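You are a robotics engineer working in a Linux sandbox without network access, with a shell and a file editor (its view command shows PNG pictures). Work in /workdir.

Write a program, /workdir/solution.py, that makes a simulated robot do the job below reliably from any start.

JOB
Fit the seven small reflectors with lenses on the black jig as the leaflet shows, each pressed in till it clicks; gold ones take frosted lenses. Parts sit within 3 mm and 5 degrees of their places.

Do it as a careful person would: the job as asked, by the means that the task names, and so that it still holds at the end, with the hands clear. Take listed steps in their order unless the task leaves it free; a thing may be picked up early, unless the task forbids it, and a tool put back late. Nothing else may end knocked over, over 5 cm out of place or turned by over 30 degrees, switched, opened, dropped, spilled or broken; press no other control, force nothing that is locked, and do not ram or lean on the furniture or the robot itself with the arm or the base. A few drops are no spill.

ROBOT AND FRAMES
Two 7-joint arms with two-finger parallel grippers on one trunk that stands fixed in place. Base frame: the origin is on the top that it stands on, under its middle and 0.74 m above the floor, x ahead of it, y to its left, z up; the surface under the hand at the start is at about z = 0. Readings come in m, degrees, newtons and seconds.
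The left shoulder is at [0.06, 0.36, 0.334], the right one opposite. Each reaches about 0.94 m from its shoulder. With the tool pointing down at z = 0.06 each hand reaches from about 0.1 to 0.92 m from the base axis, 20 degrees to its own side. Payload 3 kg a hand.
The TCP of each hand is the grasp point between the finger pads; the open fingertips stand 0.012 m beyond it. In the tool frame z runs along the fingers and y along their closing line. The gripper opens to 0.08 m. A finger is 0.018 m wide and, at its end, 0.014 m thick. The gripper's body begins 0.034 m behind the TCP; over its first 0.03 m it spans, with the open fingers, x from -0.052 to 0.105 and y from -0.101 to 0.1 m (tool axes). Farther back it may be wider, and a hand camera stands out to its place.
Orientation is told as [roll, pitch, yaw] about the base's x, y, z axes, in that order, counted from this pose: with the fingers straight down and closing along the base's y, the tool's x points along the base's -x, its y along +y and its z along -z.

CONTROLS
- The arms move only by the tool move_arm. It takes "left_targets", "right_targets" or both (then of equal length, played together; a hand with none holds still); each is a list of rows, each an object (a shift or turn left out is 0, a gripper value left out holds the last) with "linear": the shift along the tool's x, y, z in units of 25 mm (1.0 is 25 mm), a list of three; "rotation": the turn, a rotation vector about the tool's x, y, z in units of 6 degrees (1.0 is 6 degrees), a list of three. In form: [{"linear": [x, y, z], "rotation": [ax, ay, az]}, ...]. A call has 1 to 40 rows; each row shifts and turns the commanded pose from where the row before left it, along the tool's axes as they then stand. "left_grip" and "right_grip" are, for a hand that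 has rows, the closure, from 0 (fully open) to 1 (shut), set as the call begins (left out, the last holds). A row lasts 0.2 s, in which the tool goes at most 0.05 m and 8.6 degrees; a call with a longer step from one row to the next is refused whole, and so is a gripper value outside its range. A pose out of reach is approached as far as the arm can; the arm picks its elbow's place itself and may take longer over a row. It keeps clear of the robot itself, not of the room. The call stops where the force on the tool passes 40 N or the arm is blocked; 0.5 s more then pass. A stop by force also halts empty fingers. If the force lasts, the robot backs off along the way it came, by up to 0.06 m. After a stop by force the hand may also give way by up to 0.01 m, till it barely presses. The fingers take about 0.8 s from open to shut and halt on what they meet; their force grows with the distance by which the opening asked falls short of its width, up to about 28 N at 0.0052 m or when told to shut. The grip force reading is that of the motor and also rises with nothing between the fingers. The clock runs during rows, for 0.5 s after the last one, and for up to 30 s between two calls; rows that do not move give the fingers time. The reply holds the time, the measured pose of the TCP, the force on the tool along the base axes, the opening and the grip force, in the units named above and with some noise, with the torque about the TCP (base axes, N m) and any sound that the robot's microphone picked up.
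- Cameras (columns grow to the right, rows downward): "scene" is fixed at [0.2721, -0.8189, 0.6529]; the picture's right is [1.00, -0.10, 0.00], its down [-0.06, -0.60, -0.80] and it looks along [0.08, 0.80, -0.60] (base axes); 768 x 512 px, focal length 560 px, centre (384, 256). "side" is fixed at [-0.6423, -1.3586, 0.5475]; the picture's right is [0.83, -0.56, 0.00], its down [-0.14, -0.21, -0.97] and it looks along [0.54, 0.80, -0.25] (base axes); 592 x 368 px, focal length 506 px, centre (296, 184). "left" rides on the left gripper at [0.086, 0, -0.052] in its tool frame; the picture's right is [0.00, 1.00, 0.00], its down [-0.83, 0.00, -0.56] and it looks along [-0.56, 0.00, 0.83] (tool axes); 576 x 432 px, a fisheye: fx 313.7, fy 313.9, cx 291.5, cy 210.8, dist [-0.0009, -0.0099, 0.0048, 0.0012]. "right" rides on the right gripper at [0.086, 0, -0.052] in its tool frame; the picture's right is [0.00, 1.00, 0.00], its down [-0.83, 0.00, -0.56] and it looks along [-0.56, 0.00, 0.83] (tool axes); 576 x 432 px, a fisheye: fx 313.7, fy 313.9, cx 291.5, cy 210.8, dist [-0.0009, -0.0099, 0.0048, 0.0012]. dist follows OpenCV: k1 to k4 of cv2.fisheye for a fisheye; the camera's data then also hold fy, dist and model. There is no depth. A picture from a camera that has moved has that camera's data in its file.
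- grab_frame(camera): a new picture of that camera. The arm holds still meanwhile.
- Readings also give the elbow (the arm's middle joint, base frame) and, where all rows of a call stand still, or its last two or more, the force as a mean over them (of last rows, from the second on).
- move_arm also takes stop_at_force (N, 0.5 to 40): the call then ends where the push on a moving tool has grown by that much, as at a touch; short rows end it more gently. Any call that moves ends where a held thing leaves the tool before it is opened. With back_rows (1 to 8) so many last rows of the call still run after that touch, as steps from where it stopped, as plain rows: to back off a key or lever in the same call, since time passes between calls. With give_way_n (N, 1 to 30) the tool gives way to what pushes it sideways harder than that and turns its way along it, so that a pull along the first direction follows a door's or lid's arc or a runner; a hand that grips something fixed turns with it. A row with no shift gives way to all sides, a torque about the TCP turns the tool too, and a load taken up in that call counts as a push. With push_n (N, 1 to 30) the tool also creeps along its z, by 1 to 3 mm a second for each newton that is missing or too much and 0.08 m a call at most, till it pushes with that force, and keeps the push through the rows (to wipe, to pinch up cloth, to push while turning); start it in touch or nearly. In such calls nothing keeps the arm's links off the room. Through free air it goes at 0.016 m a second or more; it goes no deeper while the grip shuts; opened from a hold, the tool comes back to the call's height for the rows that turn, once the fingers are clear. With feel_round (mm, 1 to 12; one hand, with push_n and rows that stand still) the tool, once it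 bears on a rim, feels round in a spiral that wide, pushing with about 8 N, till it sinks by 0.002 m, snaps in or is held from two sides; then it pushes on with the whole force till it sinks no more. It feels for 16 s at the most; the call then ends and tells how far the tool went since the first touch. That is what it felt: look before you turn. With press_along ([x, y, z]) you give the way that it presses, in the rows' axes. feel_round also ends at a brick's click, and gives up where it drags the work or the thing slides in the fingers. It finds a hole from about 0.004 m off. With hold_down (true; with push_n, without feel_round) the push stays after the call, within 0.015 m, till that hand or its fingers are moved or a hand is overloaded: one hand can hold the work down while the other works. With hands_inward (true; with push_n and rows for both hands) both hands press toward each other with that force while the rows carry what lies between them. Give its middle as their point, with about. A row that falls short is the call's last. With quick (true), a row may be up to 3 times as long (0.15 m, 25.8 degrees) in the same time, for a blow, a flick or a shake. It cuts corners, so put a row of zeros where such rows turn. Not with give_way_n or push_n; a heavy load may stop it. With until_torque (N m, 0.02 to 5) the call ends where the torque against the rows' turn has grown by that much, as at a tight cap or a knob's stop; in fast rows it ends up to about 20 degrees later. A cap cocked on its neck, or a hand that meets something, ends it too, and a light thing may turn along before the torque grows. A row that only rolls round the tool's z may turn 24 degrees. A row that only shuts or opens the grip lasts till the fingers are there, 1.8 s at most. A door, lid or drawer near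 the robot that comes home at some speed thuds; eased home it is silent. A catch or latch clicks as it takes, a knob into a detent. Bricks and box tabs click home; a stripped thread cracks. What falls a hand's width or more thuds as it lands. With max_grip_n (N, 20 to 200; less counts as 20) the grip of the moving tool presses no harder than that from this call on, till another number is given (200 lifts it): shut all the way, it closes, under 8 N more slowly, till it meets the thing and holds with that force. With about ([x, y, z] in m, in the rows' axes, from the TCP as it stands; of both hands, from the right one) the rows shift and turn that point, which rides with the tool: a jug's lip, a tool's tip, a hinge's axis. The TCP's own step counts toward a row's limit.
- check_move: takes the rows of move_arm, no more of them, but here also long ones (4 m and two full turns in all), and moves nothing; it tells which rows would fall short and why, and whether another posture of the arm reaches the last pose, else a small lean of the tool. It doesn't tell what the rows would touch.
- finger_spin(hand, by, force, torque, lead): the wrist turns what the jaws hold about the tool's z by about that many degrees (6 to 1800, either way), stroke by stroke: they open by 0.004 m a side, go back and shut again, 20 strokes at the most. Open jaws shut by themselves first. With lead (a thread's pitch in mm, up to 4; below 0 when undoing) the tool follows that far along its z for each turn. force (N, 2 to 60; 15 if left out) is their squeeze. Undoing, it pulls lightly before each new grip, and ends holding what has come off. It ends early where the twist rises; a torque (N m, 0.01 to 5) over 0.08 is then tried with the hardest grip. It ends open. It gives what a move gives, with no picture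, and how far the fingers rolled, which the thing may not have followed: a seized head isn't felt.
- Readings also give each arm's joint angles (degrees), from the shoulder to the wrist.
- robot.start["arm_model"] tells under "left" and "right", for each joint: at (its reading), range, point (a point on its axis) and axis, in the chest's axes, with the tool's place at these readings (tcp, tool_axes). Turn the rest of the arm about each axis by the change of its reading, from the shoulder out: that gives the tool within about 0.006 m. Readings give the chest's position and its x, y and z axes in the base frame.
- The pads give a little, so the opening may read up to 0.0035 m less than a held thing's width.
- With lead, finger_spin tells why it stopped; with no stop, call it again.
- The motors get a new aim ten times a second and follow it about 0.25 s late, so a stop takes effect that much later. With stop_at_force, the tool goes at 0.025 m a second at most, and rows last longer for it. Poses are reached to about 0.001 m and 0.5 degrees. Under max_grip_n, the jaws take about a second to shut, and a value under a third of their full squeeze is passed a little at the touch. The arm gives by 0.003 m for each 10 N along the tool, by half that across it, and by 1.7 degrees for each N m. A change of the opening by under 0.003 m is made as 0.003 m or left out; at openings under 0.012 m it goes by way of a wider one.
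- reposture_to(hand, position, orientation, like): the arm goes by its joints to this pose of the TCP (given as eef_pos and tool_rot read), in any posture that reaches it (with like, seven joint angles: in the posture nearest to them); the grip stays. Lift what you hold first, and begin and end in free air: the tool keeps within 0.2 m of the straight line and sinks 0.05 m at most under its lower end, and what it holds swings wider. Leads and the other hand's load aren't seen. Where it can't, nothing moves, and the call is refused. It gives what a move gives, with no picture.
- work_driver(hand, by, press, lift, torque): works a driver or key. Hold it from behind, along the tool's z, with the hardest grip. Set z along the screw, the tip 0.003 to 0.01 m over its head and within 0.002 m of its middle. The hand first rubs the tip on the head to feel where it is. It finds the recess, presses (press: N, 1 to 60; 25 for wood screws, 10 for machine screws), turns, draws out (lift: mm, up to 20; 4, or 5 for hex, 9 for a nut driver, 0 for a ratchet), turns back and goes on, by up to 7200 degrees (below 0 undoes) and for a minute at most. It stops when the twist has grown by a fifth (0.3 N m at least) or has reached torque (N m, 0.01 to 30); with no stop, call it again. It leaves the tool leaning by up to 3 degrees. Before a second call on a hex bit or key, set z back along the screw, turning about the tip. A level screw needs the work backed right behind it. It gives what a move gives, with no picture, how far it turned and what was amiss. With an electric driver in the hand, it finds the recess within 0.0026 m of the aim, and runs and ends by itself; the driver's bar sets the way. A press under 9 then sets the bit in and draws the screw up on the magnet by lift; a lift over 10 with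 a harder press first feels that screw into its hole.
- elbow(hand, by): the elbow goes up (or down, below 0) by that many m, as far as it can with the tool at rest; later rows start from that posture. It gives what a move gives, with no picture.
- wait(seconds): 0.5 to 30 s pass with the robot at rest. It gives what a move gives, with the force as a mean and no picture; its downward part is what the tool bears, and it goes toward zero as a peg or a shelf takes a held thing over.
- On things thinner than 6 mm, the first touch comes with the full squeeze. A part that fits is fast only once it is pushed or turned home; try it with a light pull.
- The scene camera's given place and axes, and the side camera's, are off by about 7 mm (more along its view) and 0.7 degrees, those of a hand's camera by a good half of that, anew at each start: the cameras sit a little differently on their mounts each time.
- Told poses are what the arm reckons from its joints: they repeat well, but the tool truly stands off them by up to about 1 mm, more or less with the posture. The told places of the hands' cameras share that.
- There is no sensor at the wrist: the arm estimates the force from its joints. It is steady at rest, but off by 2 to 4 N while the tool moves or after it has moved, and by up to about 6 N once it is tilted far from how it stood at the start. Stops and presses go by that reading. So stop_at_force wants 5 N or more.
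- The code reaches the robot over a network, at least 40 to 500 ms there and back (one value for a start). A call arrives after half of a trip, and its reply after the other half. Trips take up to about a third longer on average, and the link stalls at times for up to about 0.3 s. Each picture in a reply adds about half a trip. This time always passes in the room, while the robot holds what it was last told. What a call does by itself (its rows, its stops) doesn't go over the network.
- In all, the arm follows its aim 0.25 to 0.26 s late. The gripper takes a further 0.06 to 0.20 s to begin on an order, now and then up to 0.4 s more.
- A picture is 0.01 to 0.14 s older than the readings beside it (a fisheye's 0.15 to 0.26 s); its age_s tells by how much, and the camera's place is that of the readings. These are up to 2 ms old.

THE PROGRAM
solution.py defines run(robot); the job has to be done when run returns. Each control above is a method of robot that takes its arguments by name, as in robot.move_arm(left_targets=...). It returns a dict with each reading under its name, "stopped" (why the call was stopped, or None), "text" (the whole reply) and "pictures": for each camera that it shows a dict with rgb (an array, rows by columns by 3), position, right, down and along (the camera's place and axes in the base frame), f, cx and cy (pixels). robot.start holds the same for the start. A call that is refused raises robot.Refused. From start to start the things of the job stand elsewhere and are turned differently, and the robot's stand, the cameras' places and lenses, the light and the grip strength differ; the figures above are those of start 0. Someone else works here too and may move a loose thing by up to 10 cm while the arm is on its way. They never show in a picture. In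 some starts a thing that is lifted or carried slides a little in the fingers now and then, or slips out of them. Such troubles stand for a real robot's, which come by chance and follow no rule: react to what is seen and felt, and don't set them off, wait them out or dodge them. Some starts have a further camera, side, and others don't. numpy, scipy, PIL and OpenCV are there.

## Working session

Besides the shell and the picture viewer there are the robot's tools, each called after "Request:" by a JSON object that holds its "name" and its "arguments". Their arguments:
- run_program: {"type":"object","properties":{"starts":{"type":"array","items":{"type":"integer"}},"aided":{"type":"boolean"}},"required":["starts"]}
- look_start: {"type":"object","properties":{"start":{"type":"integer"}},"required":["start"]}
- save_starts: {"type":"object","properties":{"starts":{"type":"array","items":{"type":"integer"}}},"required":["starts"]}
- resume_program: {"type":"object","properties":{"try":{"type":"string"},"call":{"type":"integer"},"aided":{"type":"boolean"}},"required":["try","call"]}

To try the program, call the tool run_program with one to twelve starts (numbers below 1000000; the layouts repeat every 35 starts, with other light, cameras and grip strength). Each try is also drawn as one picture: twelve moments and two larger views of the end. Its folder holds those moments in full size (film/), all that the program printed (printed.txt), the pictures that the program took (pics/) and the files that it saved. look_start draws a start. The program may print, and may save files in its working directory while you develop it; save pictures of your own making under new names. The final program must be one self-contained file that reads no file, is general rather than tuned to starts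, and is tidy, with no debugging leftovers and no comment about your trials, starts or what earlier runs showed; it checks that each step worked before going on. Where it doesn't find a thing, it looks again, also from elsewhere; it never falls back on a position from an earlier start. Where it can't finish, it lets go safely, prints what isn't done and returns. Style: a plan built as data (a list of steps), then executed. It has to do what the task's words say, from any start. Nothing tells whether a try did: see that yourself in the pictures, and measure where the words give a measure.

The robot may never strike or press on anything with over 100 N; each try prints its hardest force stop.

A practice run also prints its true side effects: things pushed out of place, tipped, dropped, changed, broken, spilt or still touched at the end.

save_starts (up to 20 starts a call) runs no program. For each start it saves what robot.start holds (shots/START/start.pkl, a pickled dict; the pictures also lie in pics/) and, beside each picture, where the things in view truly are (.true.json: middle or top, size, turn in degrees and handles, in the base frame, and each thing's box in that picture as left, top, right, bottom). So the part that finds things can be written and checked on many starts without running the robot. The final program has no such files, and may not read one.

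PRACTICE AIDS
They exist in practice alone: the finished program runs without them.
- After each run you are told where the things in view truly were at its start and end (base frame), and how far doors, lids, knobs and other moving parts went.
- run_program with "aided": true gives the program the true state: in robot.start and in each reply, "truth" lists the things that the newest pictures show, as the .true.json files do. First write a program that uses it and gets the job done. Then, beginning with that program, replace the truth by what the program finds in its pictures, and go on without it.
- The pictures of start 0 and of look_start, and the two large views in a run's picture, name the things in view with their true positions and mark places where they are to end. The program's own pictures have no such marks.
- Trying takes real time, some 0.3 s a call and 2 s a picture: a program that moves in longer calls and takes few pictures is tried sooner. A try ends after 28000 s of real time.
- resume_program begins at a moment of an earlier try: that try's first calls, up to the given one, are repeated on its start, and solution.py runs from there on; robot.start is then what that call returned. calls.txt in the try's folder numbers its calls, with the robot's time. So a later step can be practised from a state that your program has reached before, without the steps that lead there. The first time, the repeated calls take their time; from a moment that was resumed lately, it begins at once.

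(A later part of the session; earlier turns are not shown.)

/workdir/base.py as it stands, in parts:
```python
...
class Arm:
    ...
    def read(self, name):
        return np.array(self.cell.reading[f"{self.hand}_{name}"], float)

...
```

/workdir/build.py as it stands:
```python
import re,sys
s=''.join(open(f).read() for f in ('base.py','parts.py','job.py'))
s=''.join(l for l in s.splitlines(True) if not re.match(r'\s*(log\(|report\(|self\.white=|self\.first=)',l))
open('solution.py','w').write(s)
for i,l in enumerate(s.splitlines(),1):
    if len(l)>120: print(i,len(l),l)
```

View /workdir/v/a.png

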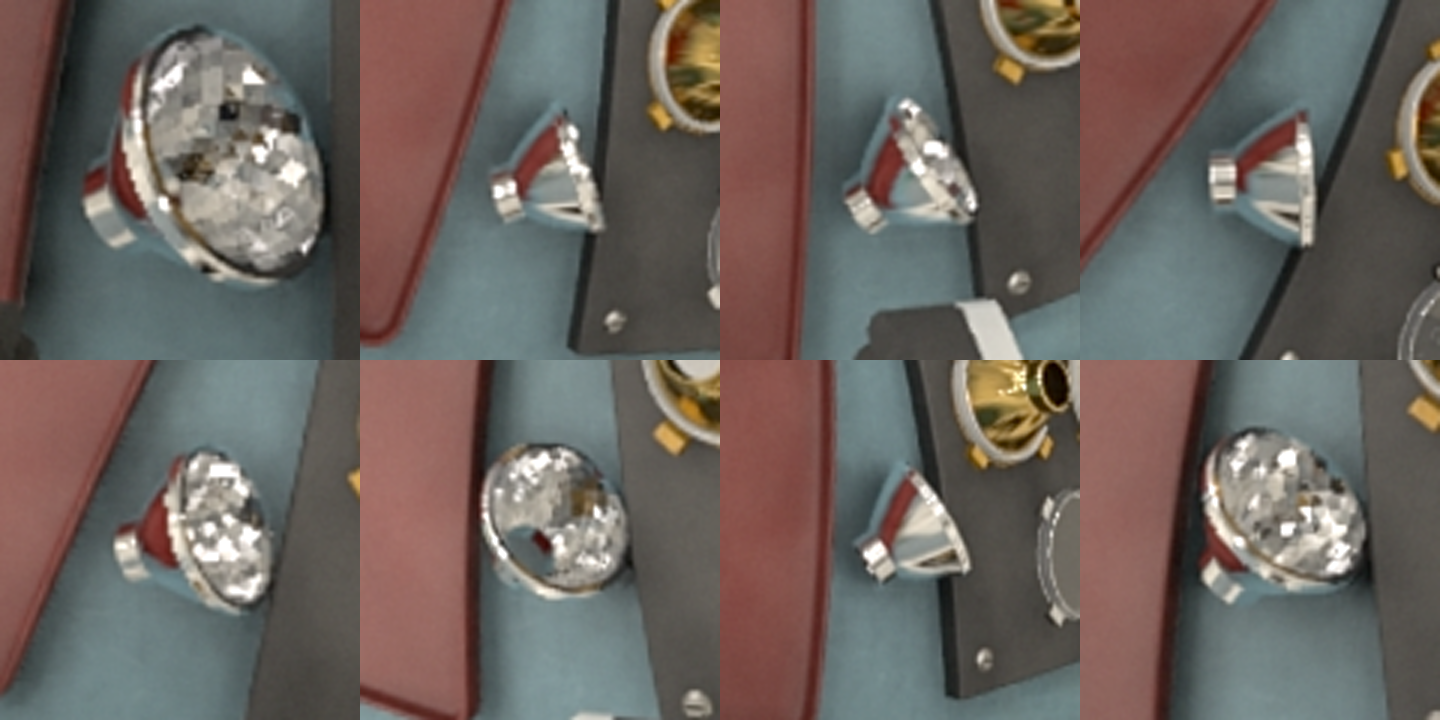

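```bash
cd /workdir && python - <<'EOF'
s=open('base.py').read()
if not s.startswith('"""'):
    s='''"""Fit seven lenses and reflectors on the jig in the leaflet's order.

Each hand camera is first measured against the rings printed on the jig. The left hand then lays the frosted and the
clear lenses in their seats, and the right hand presses the gold and the silver reflectors into them till they click.
"""
'''+s
open('base.py','w').write(s)
s=open('build.py').read().replace("self\\.first=)","self\\.first=|self\\.picture = )")
open('build.py','w').write(s)
EOF
python build.py && python - <<'EOF'
import ast,re,collections
src=open('/workdir/solution.py').read();t=ast.parse(src)
words=collections.Counter(re.findall(r'[A-Za-z_]\w*',src))
names=set()
for n in ast.walk(t):
    if isinstance(n,(ast.FunctionDef,ast.ClassDef)): names.add(n.name)
    if isinstance(n,ast.Name) and isinstance(n.ctx,ast.Store): names.add(n.id)
    if isinstance(n,ast.Attribute) and isinstance(n.ctx,ast.Store): names.add(n.attr)
    if isinstance(n,ast.alias): names.add(n.asname or n.name)
print('used once:',[n for n in names if words[n]<2]); print(len(src.splitlines()),'lines; open/truth:',re.findall(r'\bopen\(|truth|pickle',src))
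EOF
sed -n '/^class Sight/,/^# -* the job/p' solution.py | sed -n '18,150p'
```

```text
used once: ['run']
1087 lines; open/truth: []
        tangent /= np.linalg.norm(tangent, axis=-1, keepdims=True) + 1e-9
        slope = cv2.remap(field, pixels.reshape(len(poses), -1, 2), None, cv2.INTER_LINEAR).reshape(pixels.shape)
        outward = slope[..., 0] * tangent[..., 1] - slope[..., 1] * tangent[..., 0]
        across = abs(outward) - abs((slope * tangent).sum(-1))
        weights = shape.edges[:, 2:] / abs(shape.edges[:, 2:]).sum()
        return outward.mean(2) * weights[:, 0] + across.mean(2) * weights[:, 1]

    def fit(self, shape, foot, ground=None):
        """The part that fits best near a place: level at that height, or in any pose above a ground that is given."""
        pose, ray = np.r_[foot, 0, 0], np.r_[(foot - self.origin) / (foot - self.origin)[2], 0, 0]
        spread, count = np.diag(np.square([0.002, 0.002, 0, 0, 0])), 80
        if ground is not None:
            spread, count = np.diag(np.square([0.002, 0.002, 0.001, 0.15, 0.15])) + np.outer(ray, ray) * 0.005 ** 2, 240
        for field, rounds, share in ((self.coarse, 5, 1), (self.fine, 8, 0.35)):
            scatter = spread * share ** 2
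            for _ in range(rounds):
                poses = RANDOM.multivariate_normal(pose, scatter, count)
                if ground is not None:
                    poses[:, 2] = np.maximum(poses[:, 2], ground + shape.radius * np.sin(np.hypot(*poses[:, 3:].T)))
                best = poses[np.argsort(-self.responses(field, shape, poses).sum(1))[:count // 10]]
                pose, scatter = best.mean(0), 0.7 * np.cov(best.T) + 0.27 * scatter
        return Part(self, shape, pose)

    def resting(self, shape, foot, z):
        """Where the foot is, at that height, of a part that shows where one with this foot would."""
        return point(self.on_plane(self.project(foot + [0, 0, shape.height / 2]), z + shape.height / 2), z)

    def on_jig(self, places):
        return (abs(turned(places[..., :2] - self.jig[:2], -self.jig[3])) < PLATE).all(-1)

    def rests(self, shape, foot):
        """The heights at which a part's foot can rest there, and how it then looks; the likeliest first."""
        if not self.on_jig(foot):
            return (TRAY_FLOOR, shape), (0, shape)
        return ((JIG_TOP + 0.003, IN_LENS),) * (shape is REFLECTOR) + ((JIG_TOP, shape),)

    def measure(self, shape, foot):
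        """The part that shows near this place, taken as lying flat unless it plainly does not; or None."""
        rests = self.rests(shape, foot)
        likeliest, ground = rests[0][0], rests[-1][0]
        part = max((self.fit(looks, self.resting(shape, foot, z)) for z, looks in rests),
                   key=lambda part: part.score + 0.03 * (part.foot[2] > likeliest - 0.001))
        seat = point(min(seat_places(self.jig), key=part.distance), JIG_TOP)
        if shape is REFLECTOR and part.real and part.distance(seat) < 0.003:
            return part
        free = self.fit(shape, self.resting(shape, part.foot, part.foot[2] + 0.005), ground)
        better = free.real and free.score > max(part.score, shape.least_score + 0.02) + 0.04
        if not (part.real or better):
            return None
        if better and (free.tilt > 6 or free.foot[2] > likeliest + 0.004 or free.distance(part.foot) > 0.004):
            part = free
        on_ring = shape is LENS and part.distance(seat) < 0.015
        return None if on_ring and part.score < min(0.34, self.fit(BARE_RING, seat).score - 0.1) else part

    def spot(self, shape, centre, half):
        """All the parts of this shape that show within half of the centre."""
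        peaks = []
        for level in (TRAY_FLOOR, JIG_TOP + 0.003):
            votes = 0
            for radius, height, rising, any_edge in shape.edges:
                grid, colours, seen = self.from_above(centre[:2], half + 0.03, level + height / 1000, 0.001)
                slope = slopes(colours, 0.8, 7, 0.012) @ [1, 1j] * seen
                ring = ring_kernel(radius, 0.6)
                inward = np.exp(1j * np.arctan2(*(len(ring) // 2 - np.indices(ring.shape))))
                votes += rising * fftconvolve(slope, ring / inward, "same").real
                votes += any_edge * fftconvolve(slope ** 2 / (abs(slope) + 1e-9), ring / inward ** 2, "same").real
            votes = votes / abs(shape.edges[:, 2:]).sum() * (abs(grid - centre[:2]).max(-1) < half)
            best = (votes == cv2.dilate(votes, np.ones((25, 25)))) & (votes > 0.13)
            peaks += [(vote, point(place, level)) for vote, place in zip(votes[best], grid[best])]
        parts = []
        for _, foot in sorted(peaks, key=lambda peak: -peak[0])[:30]:
            if self.unhidden(shape, foot) and not any(other.overlaps(foot) for other in parts):
                part = self.measure(shape, foot)
                if part and not any(other.overlaps(part.foot) for other in parts):
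                    parts.append(part)
        return parts

    def unhidden(self, shape, foot):
        """Whether a part there lies inside the picture and clear of the open fingers."""
        pixels = self.project(np.r_[foot + shape.radius * CIRCLE, foot + 0.01 * CIRCLE + [0, 0, shape.height]])
        aside, down = ((pixels - self.centre) / self.focal).T
        return np.mean(self.shows(pixels) & ((down < 0.25) | ((abs(aside) < 0.27) & (down < 0.6)))) > 0.9

    def colours(self, points):
        pixels = self.project(points)
        return np.stack([self.sample(channel, pixels) for channel in np.moveaxis(self.rgb, -1, 0)], -1)

    def roughness(self, points):
        """The share of each row of points that lies on edges."""
        edges = np.linalg.norm(np.gradient(blur(np.log(self.rgb + 20), 1), axis=(0, 1)), axis=(0, 3)) > 0.05
        return self.sample(edges.astype(float), self.project(points)).mean(-1)


class Part:
    def __init__(self, sight, shape, pose):
        self.sight, self.seat = sight, None
        self.foot, self.tilt = pose[:3], np.degrees(np.hypot(*pose[3:]))
        self.up = Rotation.from_rotvec([*pose[3:], 0]).as_matrix()[:, 2]
        responses = sight.responses(sight.fine, shape, pose[None])[0]
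        self.score = responses.sum()
        self.real = self.score > shape.least_score and responses[0] > 0.04
        self.kind = self.lens_kind() if shape.name == LENS.name else self.reflector_kind()
        self.shape = SHAPES[self.kind]

    @property
    def lies_low(self):
        """Whether it lies flat on a tray or the table."""
        return self.tilt < 4 and self.foot[2] < 0.007

    def sits(self, kind, seat):
        return self.kind == kind and self.distance(seat) < 0.003 and self.tilt < 4 and self.foot[2] < seat[2] + 0.002

    def distance(self, place):
        return np.linalg.norm(self.foot[:2] - place[:2])

    def overlaps(self, place):
        """Whether a part of this shape at that place would have to be this very one."""
        return self.distance(place) < self.shape.spacing

    def colours(self, *circles):
        return self.sight.colours(np.concatenate([self.foot + radius * CIRCLE + [0, 0, z] for radius, z in circles]))

    def lens_kind(self):
        """A frosted lens is whiter than its ground all over; a clear one only where it glares."""
        inside = self.colours(*[(radius, 0.002) for radius in (0.006, 0.011, 0.016, 0.021)]).min(1)
        outside = self.colours((0.031, 0), (0.033, 0)).min(1)
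        return "frosted" if np.percentile(inside, 10) > 1.1 * np.percentile(outside, 25) + 44 else "clear"

    def reflector_kind(self):
        _, green, blue = self.colours((0.014, 0.021), (0.017, 0.017), (0.02, 0.013)).T + 10
        return "gold" if np.median(blue / green) < 0.75 else "silver"

    def hindrance(self, yaws):
```

Request:
{"name": "run_program", "arguments": {"starts": [110,111,112,113,114,115,116,117,118,119,120,121]}}

```text
start 110: the program ran to its end; ended at 588 s after 411 calls; force stops 0; side effects: none; picture: runs/032_start110/film.png
truly, at the start (base frame, m): small clear lens middle [0.24, 0.266, 0.008], turned -81.0 degrees; small clear lens middle [0.29, 0.205, 0.008], turned -81.0 degrees; small frosted lens middle [0.321, 0.28, 0.008], turned -81.0 degrees; small frosted lens middle [0.372, 0.218, 0.008], turned -81.0 degrees; small frosted lens middle [0.342, 0.145, 0.008], turned -81.0 degrees; small clear lens middle [0.209, 0.194, 0.008], turned -81.0 degrees; small clear lens middle [0.261, 0.131, 0.008], turned -81.0 degrees; small silver reflector middle [0.392, -0.283, 0.021], turned -89.0 degrees; small silver reflector middle [0.273, -0.355, 0.021], turned -89.0 degrees; small gold reflector middle [0.311, -0.285, 0.021], turned -89.0 degrees; small gold reflector middle [0.354, -0.353, 0.021], turned -89.0 degrees; small gold reflector middle [0.313, -0.42, 0.021], turned -89.0 degrees; small silver reflector middle [0.436, -0.349, 0.021], turned -89.0 degrees; small silver reflector middle [0.396, -0.418, 0.021], turned -89.0 degrees; lens fitting leaflet middle [0.613, -0.084, 0.133], turned -92.0 degrees; maroon tray middle [0.354, -0.353, 0.006], turned -89.0 degrees
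truly, at the end (base frame, m): small clear lens middle [0.285, -0.029, 0.016], turned -155.0 degrees; small clear lens middle [0.425, -0.03, 0.016], turned -151.0 degrees; small frosted lens middle [0.356, 0.01, 0.016], turned -126.0 degrees; small frosted lens middle [0.354, -0.07, 0.016], turned 172.0 degrees; small frosted lens middle [0.355, -0.151, 0.016], turned -155.0 degrees; small clear lens middle [0.285, -0.109, 0.016], turned -81.0 degrees; small clear lens middle [0.424, -0.11, 0.016], turned -8.0 degrees; small silver reflector middle [0.285, -0.029, 0.031], turned -11.0 degrees; small silver reflector middle [0.285, -0.109, 0.031], turned -74.0 degrees; small gold reflector middle [0.356, 0.01, 0.031], turned 31.0 degrees; small gold reflector middle [0.354, -0.07, 0.031], turned -59.0 degrees; small gold reflector middle [0.355, -0.151, 0.031], turned 1.0 degrees; small silver reflector middle [0.425, -0.03, 0.031], turned -45.0 degrees; small silver reflector middle [0.424, -0.11, 0.031], turned -59.0 degrees

start 111: the program ran to its end; ended at 682 s after 418 calls; force stops 0; side effects: none; picture: runs/032_start111/film.png
truly, at the start (base frame, m): small clear lens middle [0.28, 0.362, 0.008], turned -80.0 degrees; small clear lens middle [0.331, 0.301, 0.008], turned -80.0 degrees; small frosted lens middle [0.36, 0.376, 0.008], turned -80.0 degrees; small frosted lens middle [0.412, 0.315, 0.008], turned -80.0 degrees; small frosted lens middle [0.384, 0.242, 0.008], turned -80.0 degrees; small clear lens middle [0.25, 0.289, 0.008], turned -80.0 degrees; small clear lens middle [0.303, 0.226, 0.008], turned -80.0 degrees; small silver reflector middle [0.383, -0.222, 0.021], turned -89.0 degrees; small silver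 reflector middle [0.263, -0.294, 0.021], turned -89.0 degrees; small gold reflector middle [0.302, -0.225, 0.021], turned -89.0 degrees; small gold reflector middle [0.345, -0.292, 0.021], turned -89.0 degrees; small gold reflector middle [0.303, -0.36, 0.021], turned -89.0 degrees; small silver reflector middle [0.427, -0.289, 0.021], turned -89.0 degrees; small silver reflector middle [0.386, -0.357, 0.021], turned -89.0 degrees; lens fitting leaflet middle [0.621, -0.061, 0.133], turned -92.0 degrees; dark green tray middle [0.332, 0.301, 0.006], turned -80.0 degrees
truly, at the end (base frame, m): small clear lens middle [0.285, 0.02, 0.016], turned -154.0 degrees; small clear lens middle [0.425, 0.02, 0.016], turned -170.0 degrees; small frosted lens middle [0.355, 0.061, 0.016], turned 145.0 degrees; small frosted lens middle [0.356, -0.02, 0.016], turned 173.0 degrees; small frosted lens middle [0.355, -0.1, 0.016], turned -155.0 degrees; small clear lens middle [0.285, -0.059, 0.016], turned -80.0 degrees; small clear lens middle [0.424, -0.06, 0.016], turned -18.0 degrees; small silver reflector middle [0.285, 0.02, 0.031], turned -73.0 degrees; small silver reflector middle [0.285, -0.059, 0.031], turned -88.0 degrees; small gold reflector middle [0.355, 0.061, 0.031], turned -150.0 degrees; small gold reflector middle [0.356, -0.02, 0.031], turned -120.0 degrees; small gold reflector middle [0.355, -0.1, 0.031], turned -75.0 degrees; small silver reflector middle [0.425, 0.02, 0.031], turned -73.0 degrees; small silver reflector middle [0.424, -0.06, 0.031], turned -74.0 degrees

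start 112: the program ran to its end; ended at 617 s after 442 calls; force stops 0; side effects: none; picture: runs/032_start112/film.png
truly, at the start (base frame, m): small clear lens middle [0.325, 0.47, 0.008], turned -102.0 degrees; small clear lens middle [0.35, 0.395, 0.008], turned -102.0 degrees; small frosted lens middle [0.405, 0.453, 0.008], turned -102.0 degrees; small frosted lens middle [0.43, 0.377, 0.008], turned -102.0 degrees; small frosted lens middle [0.377, 0.32, 0.008], turned -102.0 degrees; small clear lens middle [0.27, 0.413, 0.008], turned -102.0 degrees; small clear lens middle [0.296, 0.336, 0.008], turned -102.0 degrees; small silver reflector middle [0.291, -0.12, 0.021], turned -89.0 degrees; small silver reflector middle [0.172, -0.192, 0.021], turned -89.0 degrees; small gold reflector middle [0.21, -0.122, 0.021], turned -89.0 degrees; small gold reflector middle [0.253, -0.19, 0.021], turned -89.0 degrees; small gold reflector middle [0.212, -0.257, 0.021], turned -89.0 degrees; small silver reflector middle [0.335, -0.186, 0.021], turned -89.0 degrees; small silver reflector middle [0.295, -0.255, 0.021], turned -89.0 degrees; lens fitting leaflet middle [0.629, 0.043, 0.133], turned -89.0 degrees; dark green tray middle [0.351, 0.394, 0.006], turned -102.0 degrees
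truly, at the end (base frame, m): small clear lens middle [0.284, 0.12, 0.016], turned 137.0 degrees; small clear lens middle [0.285, 0.039, 0.016], turned -88.0 degrees; small frosted lens middle [0.355, 0.16, 0.016], turned 123.0 degrees; small frosted lens middle [0.355, 0.081, 0.016], turned 124.0 degrees; small frosted lens middle [0.355, 0.0, 0.016], turned -147.0 degrees; small clear lens middle [0.425, 0.12, 0.016], turned 154.0 degrees; small clear lens middle [0.426, 0.04, 0.016], turned -156.0 degrees; small silver reflector middle [0.284, 0.12, 0.031], turned -134.0 degrees; small silver reflector middle [0.285, 0.039, 0.031], turned -164.0 degrees; small gold reflector middle [0.355, 0.16, 0.031], turned -166.0 degrees; small gold reflector middle [0.355, 0.081, 0.031], turned -16.0 degrees; small gold reflector middle [0.355, 0.0, 0.031], turned -105.0 degrees; small silver reflector middle [0.425, 0.12, 0.031], turned -117.0 degrees; small silver reflector middle [0.426, 0.04, 0.031], turned -127.0 degrees

start 113: the program ran to its end; ended at 647 s after 418 calls; force stops 0; side effects: none; picture: runs/032_start113/film.png
truly, at the start (base frame, m): small clear lens middle [0.34, 0.361, 0.008], turned -86.0 degrees; small clear lens middle [0.384, 0.296, 0.008], turned -86.0 degrees; small frosted lens middle [0.421, 0.367, 0.008], turned -86.0 degrees; small frosted lens middle [0.466, 0.3, 0.008], turned -86.0 degrees; small frosted lens middle [0.43, 0.231, 0.008], turned -86.0 degrees; small clear lens middle [0.302, 0.292, 0.008], turned -86.0 degrees; small clear lens middle [0.348, 0.224, 0.008], turned -86.0 degrees; small silver reflector middle [0.373, -0.263, 0.021], turned -96.0 degrees; small silver reflector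 middle [0.246, -0.319, 0.021], turned -96.0 degrees; small gold reflector middle [0.293, -0.255, 0.021], turned -96.0 degrees; small gold reflector middle [0.327, -0.327, 0.021], turned -96.0 degrees; small gold reflector middle [0.277, -0.389, 0.021], turned -96.0 degrees; small silver reflector middle [0.409, -0.334, 0.021], turned -96.0 degrees; small silver reflector middle [0.36, -0.397, 0.021], turned -96.0 degrees; lens fitting leaflet middle [0.613, -0.067, 0.133], turned -92.0 degrees; dark green tray middle [0.385, 0.295, 0.006], turned -86.0 degrees
truly, at the end (base frame, m): small clear lens middle [0.285, 0.019, 0.016], turned 109.0 degrees; small clear lens middle [0.425, 0.02, 0.016], turned -56.0 degrees; small frosted lens middle [0.354, 0.06, 0.016], turned 137.0 degrees; small frosted lens middle [0.355, -0.02, 0.016], turned -175.0 degrees; small frosted lens middle [0.355, -0.1, 0.016], turned -116.0 degrees; small clear lens middle [0.285, -0.061, 0.016], turned -87.0 degrees; small clear lens middle [0.424, -0.06, 0.016], turned -26.0 degrees; small silver reflector middle [0.285, 0.019, 0.031], turned -80.0 degrees; small silver reflector middle [0.285, -0.061, 0.031], turned -126.0 degrees; small gold reflector middle [0.354, 0.06, 0.031], turned -156.0 degrees; small gold reflector middle [0.355, -0.02, 0.031], turned -95.0 degrees; small gold reflector middle [0.355, -0.1, 0.031], turned -82.0 degrees; small silver reflector middle [0.425, 0.02, 0.031], turned -111.0 degrees; small silver reflector middle [0.424, -0.06, 0.031], turned -126.0 degrees

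start 114: the program ran to its end; ended at 800 s after 444 calls; force stops 0; side effects: none; picture: runs/032_start114/film.png
truly, at the start (base frame, m): small clear lens middle [0.277, 0.385, 0.008], turned -78.0 degrees; small clear lens middle [0.33, 0.326, 0.008], turned -78.0 degrees; small frosted lens middle [0.356, 0.402, 0.008], turned -78.0 degrees; small frosted lens middle [0.41, 0.343, 0.008], turned -78.0 degrees; small frosted lens middle [0.384, 0.268, 0.008], turned -78.0 degrees; small clear lens middle [0.249, 0.311, 0.008], turned -78.0 degrees; small clear lens middle [0.304, 0.25, 0.008], turned -78.0 degrees; small silver reflector middle [0.368, -0.219, 0.021], turned -83.0 degrees; small silver reflector middle [0.256, -0.302, 0.021], turned -83.0 degrees; small gold reflector middle [0.287, -0.23, 0.021], turned -83.0 degrees; small gold reflector middle [0.337, -0.292, 0.021], turned -83.0 degrees; small gold reflector middle [0.302, -0.364, 0.021], turned -83.0 degrees; small silver reflector middle [0.418, -0.281, 0.021], turned -83.0 degrees; small silver reflector middle [0.384, -0.353, 0.021], turned -83.0 degrees; lens fitting leaflet middle [0.616, 0.061, 0.133], turned -89.0 degrees; dark green tray middle [0.331, 0.326, 0.006], turned -78.0 degrees
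truly, at the end (base frame, m): small clear lens middle [0.285, 0.07, 0.016], turned -150.0 degrees; small clear lens middle [0.425, 0.07, 0.016], turned -168.0 degrees; small frosted lens middle [0.354, 0.11, 0.016], turned 147.0 degrees; small frosted lens middle [0.356, 0.03, 0.016], turned 58.0 degrees; small frosted lens middle [0.355, -0.05, 0.016], turned -154.0 degrees; small clear lens middle [0.284, -0.01, 0.016], turned -79.0 degrees; small clear lens middle [0.425, -0.01, 0.016], turned -16.0 degrees; small silver reflector middle [0.285, 0.07, 0.031], turned -99.0 degrees; small silver reflector middle [0.284, -0.01, 0.031], turned 46.0 degrees; small gold reflector middle [0.354, 0.11, 0.031], turned -159.0 degrees; small gold reflector middle [0.356, 0.03, 0.031], turned -145.0 degrees; small gold reflector middle [0.355, -0.05, 0.031], turned -114.0 degrees; small silver reflector middle [0.425, 0.07, 0.031], turned -69.0 degrees; small silver reflector middle [0.425, -0.01, 0.031], turned 29.0 degrees

start 115: the program ran to its end; ended at 586 s after 436 calls; force stops 0; side effects: none; picture: runs/032_start115/film.png
truly, at the start (base frame, m): small clear lens middle [0.305, 0.458, 0.008], turned -85.0 degrees; small clear lens middle [0.35, 0.394, 0.008], turned -85.0 degrees; small frosted lens middle [0.386, 0.466, 0.008], turned -85.0 degrees; small frosted lens middle [0.433, 0.4, 0.008], turned -85.0 degrees; small frosted lens middle [0.398, 0.33, 0.008], turned -85.0 degrees; small clear lens middle [0.269, 0.388, 0.008], turned -85.0 degrees; small clear lens middle [0.316, 0.322, 0.008], turned -85.0 degrees; small silver reflector middle [0.338, -0.166, 0.021], turned -93.0 degrees; small silver reflector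 middle [0.213, -0.228, 0.021], turned -93.0 degrees; small gold reflector middle [0.257, -0.162, 0.021], turned -93.0 degrees; small gold reflector middle [0.295, -0.232, 0.021], turned -93.0 degrees; small gold reflector middle [0.248, -0.297, 0.021], turned -93.0 degrees; small silver reflector middle [0.377, -0.236, 0.021], turned -93.0 degrees; small silver reflector middle [0.331, -0.301, 0.021], turned -93.0 degrees; lens fitting leaflet middle [0.627, 0.131, 0.133], turned -90.0 degrees; dark green tray middle [0.351, 0.393, 0.006], turned -85.0 degrees
truly, at the end (base frame, m): small clear lens middle [0.284, 0.12, 0.016], turned -115.0 degrees; small clear lens middle [0.426, 0.12, 0.016], turned -85.0 degrees; small frosted lens middle [0.355, 0.161, 0.016], turned -115.0 degrees; small frosted lens middle [0.355, 0.08, 0.016], turned -175.0 degrees; small frosted lens middle [0.355, 0.0, 0.016], turned -116.0 degrees; small clear lens middle [0.285, 0.04, 0.016], turned -101.0 degrees; small clear lens middle [0.426, 0.04, 0.016], turned -117.0 degrees; small silver reflector middle [0.284, 0.12, 0.031], turned -138.0 degrees; small silver reflector middle [0.285, 0.04, 0.031], turned -138.0 degrees; small gold reflector middle [0.355, 0.161, 0.031], turned -152.0 degrees; small gold reflector middle [0.355, 0.08, 0.031], turned -168.0 degrees; small gold reflector middle [0.355, 0.0, 0.031], turned -153.0 degrees; small silver reflector middle [0.426, 0.12, 0.031], turned -94.0 degrees; small silver reflector middle [0.426, 0.04, 0.031], turned -110.0 degrees

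start 116: the program ran to its end; ended at 658 s after 445 calls; force stops 0; side effects: none; picture: runs/032_start116/film.png
truly, at the start (base frame, m): small clear lens middle [0.254, 0.547, 0.008], turned -65.0 degrees; small clear lens middle [0.319, 0.503, 0.008], turned -65.0 degrees; small frosted lens middle [0.327, 0.583, 0.008], turned -65.0 degrees; small frosted lens middle [0.394, 0.538, 0.008], turned -65.0 degrees; small frosted lens middle [0.386, 0.46, 0.008], turned -65.0 degrees; small clear lens middle [0.245, 0.469, 0.008], turned -65.0 degrees; small clear lens middle [0.312, 0.423, 0.008], turned -65.0 degrees; small silver reflector middle [0.295, -0.057, 0.021], turned -70.0 degrees; small silver reflector middle [0.204, -0.163, 0.021], turned -70.0 degrees; small gold reflector middle [0.219, -0.085, 0.021], turned -70.0 degrees; small gold reflector middle [0.281, -0.135, 0.021], turned -70.0 degrees; small gold reflector middle [0.263, -0.212, 0.021], turned -70.0 degrees; small silver reflector middle [0.358, -0.106, 0.021], turned -70.0 degrees; small silver reflector middle [0.341, -0.184, 0.021], turned -70.0 degrees; lens fitting leaflet middle [0.619, 0.209, 0.133], turned -90.0 degrees; dark green tray middle [0.32, 0.503, 0.006], turned -65.0 degrees
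truly, at the end (base frame, m): small clear lens middle [0.285, 0.22, 0.016], turned -110.0 degrees; small clear lens middle [0.425, 0.219, 0.016], turned -58.0 degrees; small frosted lens middle [0.355, 0.26, 0.016], turned -64.0 degrees; small frosted lens middle [0.355, 0.18, 0.016], turned -64.0 degrees; small frosted lens middle [0.355, 0.1, 0.016], turned -154.0 degrees; small clear lens middle [0.285, 0.139, 0.016], turned -124.0 degrees; small clear lens middle [0.425, 0.139, 0.016], turned -95.0 degrees; small silver reflector middle [0.285, 0.22, 0.031], turned -116.0 degrees; small silver reflector middle [0.285, 0.139, 0.031], turned -160.0 degrees; small gold reflector middle [0.355, 0.26, 0.031], turned -174.0 degrees; small gold reflector middle [0.355, 0.18, 0.031], turned -145.0 degrees; small gold reflector middle [0.355, 0.1, 0.031], turned -99.0 degrees; small silver reflector middle [0.425, 0.219, 0.031], turned -70.0 degrees; small silver reflector middle [0.425, 0.139, 0.031], turned -100.0 degrees

start 117: the program ran to its end; ended at 611 s after 432 calls; force stops 0; side effects: none; picture: runs/032_start117/film.png
truly, at the start (base frame, m): small clear lens middle [0.265, 0.547, 0.008], turned -70.0 degrees; small clear lens middle [0.326, 0.496, 0.008], turned -70.0 degrees; small frosted lens middle [0.341, 0.575, 0.008], turned -70.0 degrees; small frosted lens middle [0.403, 0.524, 0.008], turned -70.0 degrees; small frosted lens middle [0.388, 0.447, 0.008], turned -70.0 degrees; small clear lens middle [0.249, 0.47, 0.008], turned -70.0 degrees; small clear lens middle [0.311, 0.418, 0.008], turned -70.0 degrees; small silver reflector middle [0.303, -0.054, 0.021], turned -89.0 degrees; small silver reflector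 middle [0.182, -0.124, 0.021], turned -89.0 degrees; small gold reflector middle [0.222, -0.056, 0.021], turned -89.0 degrees; small gold reflector middle [0.264, -0.123, 0.021], turned -89.0 degrees; small gold reflector middle [0.221, -0.19, 0.021], turned -89.0 degrees; small silver reflector middle [0.346, -0.121, 0.021], turned -89.0 degrees; small silver reflector middle [0.304, -0.189, 0.021], turned -89.0 degrees; lens fitting leaflet middle [0.63, 0.156, 0.133], turned -91.0 degrees; dark green tray middle [0.327, 0.496, 0.006], turned -70.0 degrees
truly, at the end (base frame, m): small clear lens middle [0.285, 0.219, 0.016], turned -68.0 degrees; small clear lens middle [0.424, 0.22, 0.016], turned -101.0 degrees; small frosted lens middle [0.355, 0.259, 0.016], turned -55.0 degrees; small frosted lens middle [0.355, 0.179, 0.016], turned -145.0 degrees; small frosted lens middle [0.354, 0.1, 0.016], turned -116.0 degrees; small clear lens middle [0.285, 0.14, 0.016], turned -101.0 degrees; small clear lens middle [0.425, 0.141, 0.016], turned -143.0 degrees; small silver reflector middle [0.285, 0.219, 0.031], turned -116.0 degrees; small silver reflector middle [0.285, 0.14, 0.031], turned -165.0 degrees; small gold reflector middle [0.355, 0.259, 0.031], turned 74.0 degrees; small gold reflector middle [0.355, 0.179, 0.031], turned 1.0 degrees; small gold reflector middle [0.354, 0.1, 0.031], turned -160.0 degrees; small silver reflector middle [0.424, 0.22, 0.031], turned -134.0 degrees; small silver reflector middle [0.425, 0.141, 0.031], turned -118.0 degrees

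start 118: the program ran to its end; ended at 626 s after 445 calls; force stops 0; side effects: none; picture: runs/032_start118/film.png
truly, at the start (base frame, m): small clear lens middle [0.249, 0.536, 0.008], turned -73.0 degrees; small clear lens middle [0.307, 0.482, 0.008], turned -73.0 degrees; small frosted lens middle [0.327, 0.56, 0.008], turned -73.0 degrees; small frosted lens middle [0.386, 0.505, 0.008], turned -73.0 degrees; small frosted lens middle [0.367, 0.429, 0.008], turned -73.0 degrees; small clear lens middle [0.229, 0.46, 0.008], turned -73.0 degrees; small clear lens middle [0.289, 0.404, 0.008], turned -73.0 degrees; small silver reflector middle [0.305, -0.033, 0.021], turned -108.0 degrees; small silver reflector middle [0.168, -0.061, 0.021], turned -108.0 degrees; small gold reflector middle [0.227, -0.009, 0.021], turned -108.0 degrees; small gold reflector middle [0.246, -0.086, 0.021], turned -108.0 degrees; small gold reflector middle [0.185, -0.137, 0.021], turned -108.0 degrees; small silver reflector middle [0.325, -0.11, 0.021], turned -108.0 degrees; small silver reflector middle [0.264, -0.161, 0.021], turned -108.0 degrees; lens fitting leaflet middle [0.624, 0.168, 0.133], turned -90.0 degrees; dark green tray middle [0.308, 0.482, 0.006], turned -73.0 degrees
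truly, at the end (base frame, m): small clear lens middle [0.285, 0.219, 0.016], turned 138.0 degrees; small clear lens middle [0.426, 0.219, 0.016], turned -58.0 degrees; small frosted lens middle [0.355, 0.26, 0.016], turned -116.0 degrees; small frosted lens middle [0.355, 0.18, 0.016], turned -179.0 degrees; small frosted lens middle [0.356, 0.1, 0.016], turned -147.0 degrees; small clear lens middle [0.285, 0.139, 0.016], turned -132.0 degrees; small clear lens middle [0.425, 0.139, 0.016], turned -148.0 degrees; small silver reflector middle [0.285, 0.219, 0.031], turned -124.0 degrees; small silver reflector middle [0.285, 0.139, 0.031], turned -153.0 degrees; small gold reflector middle [0.355, 0.26, 0.031], turned -153.0 degrees; small gold reflector middle [0.355, 0.18, 0.031], turned -170.0 degrees; small gold reflector middle [0.356, 0.1, 0.031], turned 178.0 degrees; small silver reflector middle [0.426, 0.219, 0.031], turned 13.0 degrees; small silver reflector middle [0.425, 0.139, 0.031], turned 147.0 degrees

start 119: the program ran to its end; ended at 592 s after 425 calls; force stops 0; side effects: none; picture: runs/032_start119/film.png
truly, at the start (base frame, m): small clear lens middle [0.257, 0.367, 0.008], turned -94.0 degrees; small clear lens middle [0.292, 0.296, 0.008], turned -94.0 degrees; small frosted lens middle [0.338, 0.361, 0.008], turned -94.0 degrees; small frosted lens middle [0.374, 0.289, 0.008], turned -94.0 degrees; small frosted lens middle [0.328, 0.225, 0.008], turned -94.0 degrees; small clear lens middle [0.21, 0.303, 0.008], turned -94.0 degrees; small clear lens middle [0.246, 0.23, 0.008], turned -94.0 degrees; small silver reflector middle [0.371, -0.261, 0.021], turned -98.0 degrees; small silver reflector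 middle [0.242, -0.312, 0.021], turned -98.0 degrees; small gold reflector middle [0.291, -0.25, 0.021], turned -98.0 degrees; small gold reflector middle [0.323, -0.324, 0.021], turned -98.0 degrees; small gold reflector middle [0.271, -0.384, 0.021], turned -98.0 degrees; small silver reflector middle [0.404, -0.334, 0.021], turned -98.0 degrees; small silver reflector middle [0.353, -0.394, 0.021], turned -98.0 degrees; lens fitting leaflet middle [0.62, -0.075, 0.133], turned -91.0 degrees; dark green tray middle [0.293, 0.295, 0.006], turned -94.0 degrees
truly, at the end (base frame, m): small clear lens middle [0.285, 0.019, 0.016], turned 129.0 degrees; small clear lens middle [0.285, -0.059, 0.016], turned -80.0 degrees; small frosted lens middle [0.355, 0.06, 0.016], turned 146.0 degrees; small frosted lens middle [0.355, -0.019, 0.016], turned 169.0 degrees; small frosted lens middle [0.355, -0.1, 0.016], turned -154.0 degrees; small clear lens middle [0.425, 0.021, 0.016], turned -19.0 degrees; small clear lens middle [0.426, -0.06, 0.016], turned -79.0 degrees; small silver reflector middle [0.285, 0.019, 0.031], turned -83.0 degrees; small silver reflector middle [0.285, -0.059, 0.031], turned -129.0 degrees; small gold reflector middle [0.355, 0.06, 0.031], turned -157.0 degrees; small gold reflector middle [0.355, -0.019, 0.031], turned -97.0 degrees; small gold reflector middle [0.355, -0.1, 0.031], turned -97.0 degrees; small silver reflector middle [0.425, 0.021, 0.031], turned -83.0 degrees; small silver reflector middle [0.426, -0.06, 0.031], turned -98.0 degrees

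start 120: the program ran to its end; ended at 650 s after 424 calls; force stops 0; side effects: none; picture: runs/032_start120/film.png
truly, at the start (base frame, m): small clear lens middle [0.269, 0.466, 0.008], turned -105.0 degrees; small clear lens middle [0.29, 0.39, 0.008], turned -105.0 degrees; small frosted lens middle [0.348, 0.446, 0.008], turned -105.0 degrees; small frosted lens middle [0.37, 0.369, 0.008], turned -105.0 degrees; small frosted lens middle [0.313, 0.314, 0.008], turned -105.0 degrees; small clear lens middle [0.212, 0.412, 0.008], turned -105.0 degrees; small clear lens middle [0.234, 0.334, 0.008], turned -105.0 degrees; small silver reflector middle [0.382, -0.163, 0.021], turned -91.0 degrees; small silver reflector middle [0.259, -0.229, 0.021], turned -91.0 degrees; small gold reflector middle [0.301, -0.162, 0.021], turned -91.0 degrees; small gold reflector middle [0.341, -0.231, 0.021], turned -91.0 degrees; small gold reflector middle [0.297, -0.297, 0.021], turned -91.0 degrees; small silver reflector middle [0.423, -0.231, 0.021], turned -91.0 degrees; small silver reflector middle [0.38, -0.298, 0.021], turned -91.0 degrees; lens fitting leaflet middle [0.617, 0.097, 0.133], turned -89.0 degrees; dark green tray middle [0.291, 0.39, 0.006], turned -105.0 degrees
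truly, at the end (base frame, m): small clear lens middle [0.285, 0.119, 0.016], turned 135.0 degrees; small clear lens middle [0.285, 0.04, 0.016], turned -150.0 degrees; small frosted lens middle [0.355, 0.16, 0.016], turned 150.0 degrees; small frosted lens middle [0.354, 0.08, 0.016], turned 179.0 degrees; small frosted lens middle [0.355, -0.001, 0.016], turned -149.0 degrees; small clear lens middle [0.425, 0.12, 0.016], turned 121.0 degrees; small clear lens middle [0.425, 0.04, 0.016], turned -134.0 degrees; small silver reflector middle [0.285, 0.119, 0.031], turned -106.0 degrees; small silver reflector middle [0.285, 0.04, 0.031], turned 27.0 degrees; small gold reflector middle [0.355, 0.16, 0.031], turned 29.0 degrees; small gold reflector middle [0.354, 0.08, 0.031], turned -122.0 degrees; small gold reflector middle [0.355, -0.001, 0.031], turned -151.0 degrees; small silver reflector middle [0.425, 0.12, 0.031], turned -90.0 degrees; small silver reflector middle [0.425, 0.04, 0.031], turned -1.0 degrees

start 121: the program ran to its end; ended at 597 s after 418 calls; force stops 0; side effects: none; picture: runs/032_start121/film.png
truly, at the start (base frame, m): small clear lens middle [0.243, 0.338, 0.008], turned -63.0 degrees; small clear lens middle [0.31, 0.296, 0.008], turned -63.0 degrees; small frosted lens middle [0.315, 0.376, 0.008], turned -63.0 degrees; small frosted lens middle [0.383, 0.334, 0.008], turned -63.0 degrees; small frosted lens middle [0.378, 0.255, 0.008], turned -63.0 degrees; small clear lens middle [0.237, 0.26, 0.008], turned -63.0 degrees; small clear lens middle [0.306, 0.216, 0.008], turned -63.0 degrees; small silver reflector middle [0.359, -0.242, 0.021], turned -100.0 degrees; small silver reflector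 middle [0.227, -0.289, 0.021], turned -100.0 degrees; small gold reflector middle [0.279, -0.229, 0.021], turned -100.0 degrees; small gold reflector middle [0.308, -0.303, 0.021], turned -100.0 degrees; small gold reflector middle [0.254, -0.361, 0.021], turned -100.0 degrees; small silver reflector middle [0.389, -0.316, 0.021], turned -100.0 degrees; small silver reflector middle [0.336, -0.375, 0.021], turned -100.0 degrees; lens fitting leaflet middle [0.619, 0.002, 0.133], turned -90.0 degrees; dark green tray middle [0.311, 0.296, 0.006], turned -63.0 degrees
truly, at the end (base frame, m): small clear lens middle [0.285, 0.02, 0.016], turned -138.0 degrees; small clear lens middle [0.424, 0.02, 0.016], turned -153.0 degrees; small frosted lens middle [0.355, -0.02, 0.016], turned 163.0 degrees; small frosted lens middle [0.354, 0.06, 0.016], turned -156.0 degrees; small frosted lens middle [0.356, -0.1, 0.016], turned -153.0 degrees; small clear lens middle [0.284, -0.06, 0.016], turned -78.0 degrees; small clear lens middle [0.425, -0.06, 0.016], turned -149.0 degrees; small silver reflector middle [0.285, 0.02, 0.031], turned -100.0 degrees; small silver reflector middle [0.284, -0.06, 0.031], turned -144.0 degrees; small gold reflector middle [0.354, 0.06, 0.031], turned -159.0 degrees; small gold reflector middle [0.355, -0.02, 0.031], turned -85.0 degrees; small gold reflector middle [0.356, -0.1, 0.031], turned -86.0 degrees; small silver reflector middle [0.424, 0.02, 0.031], turned -115.0 degrees; small silver reflector middle [0.425, -0.06, 0.031], turned -100.0 degrees
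```

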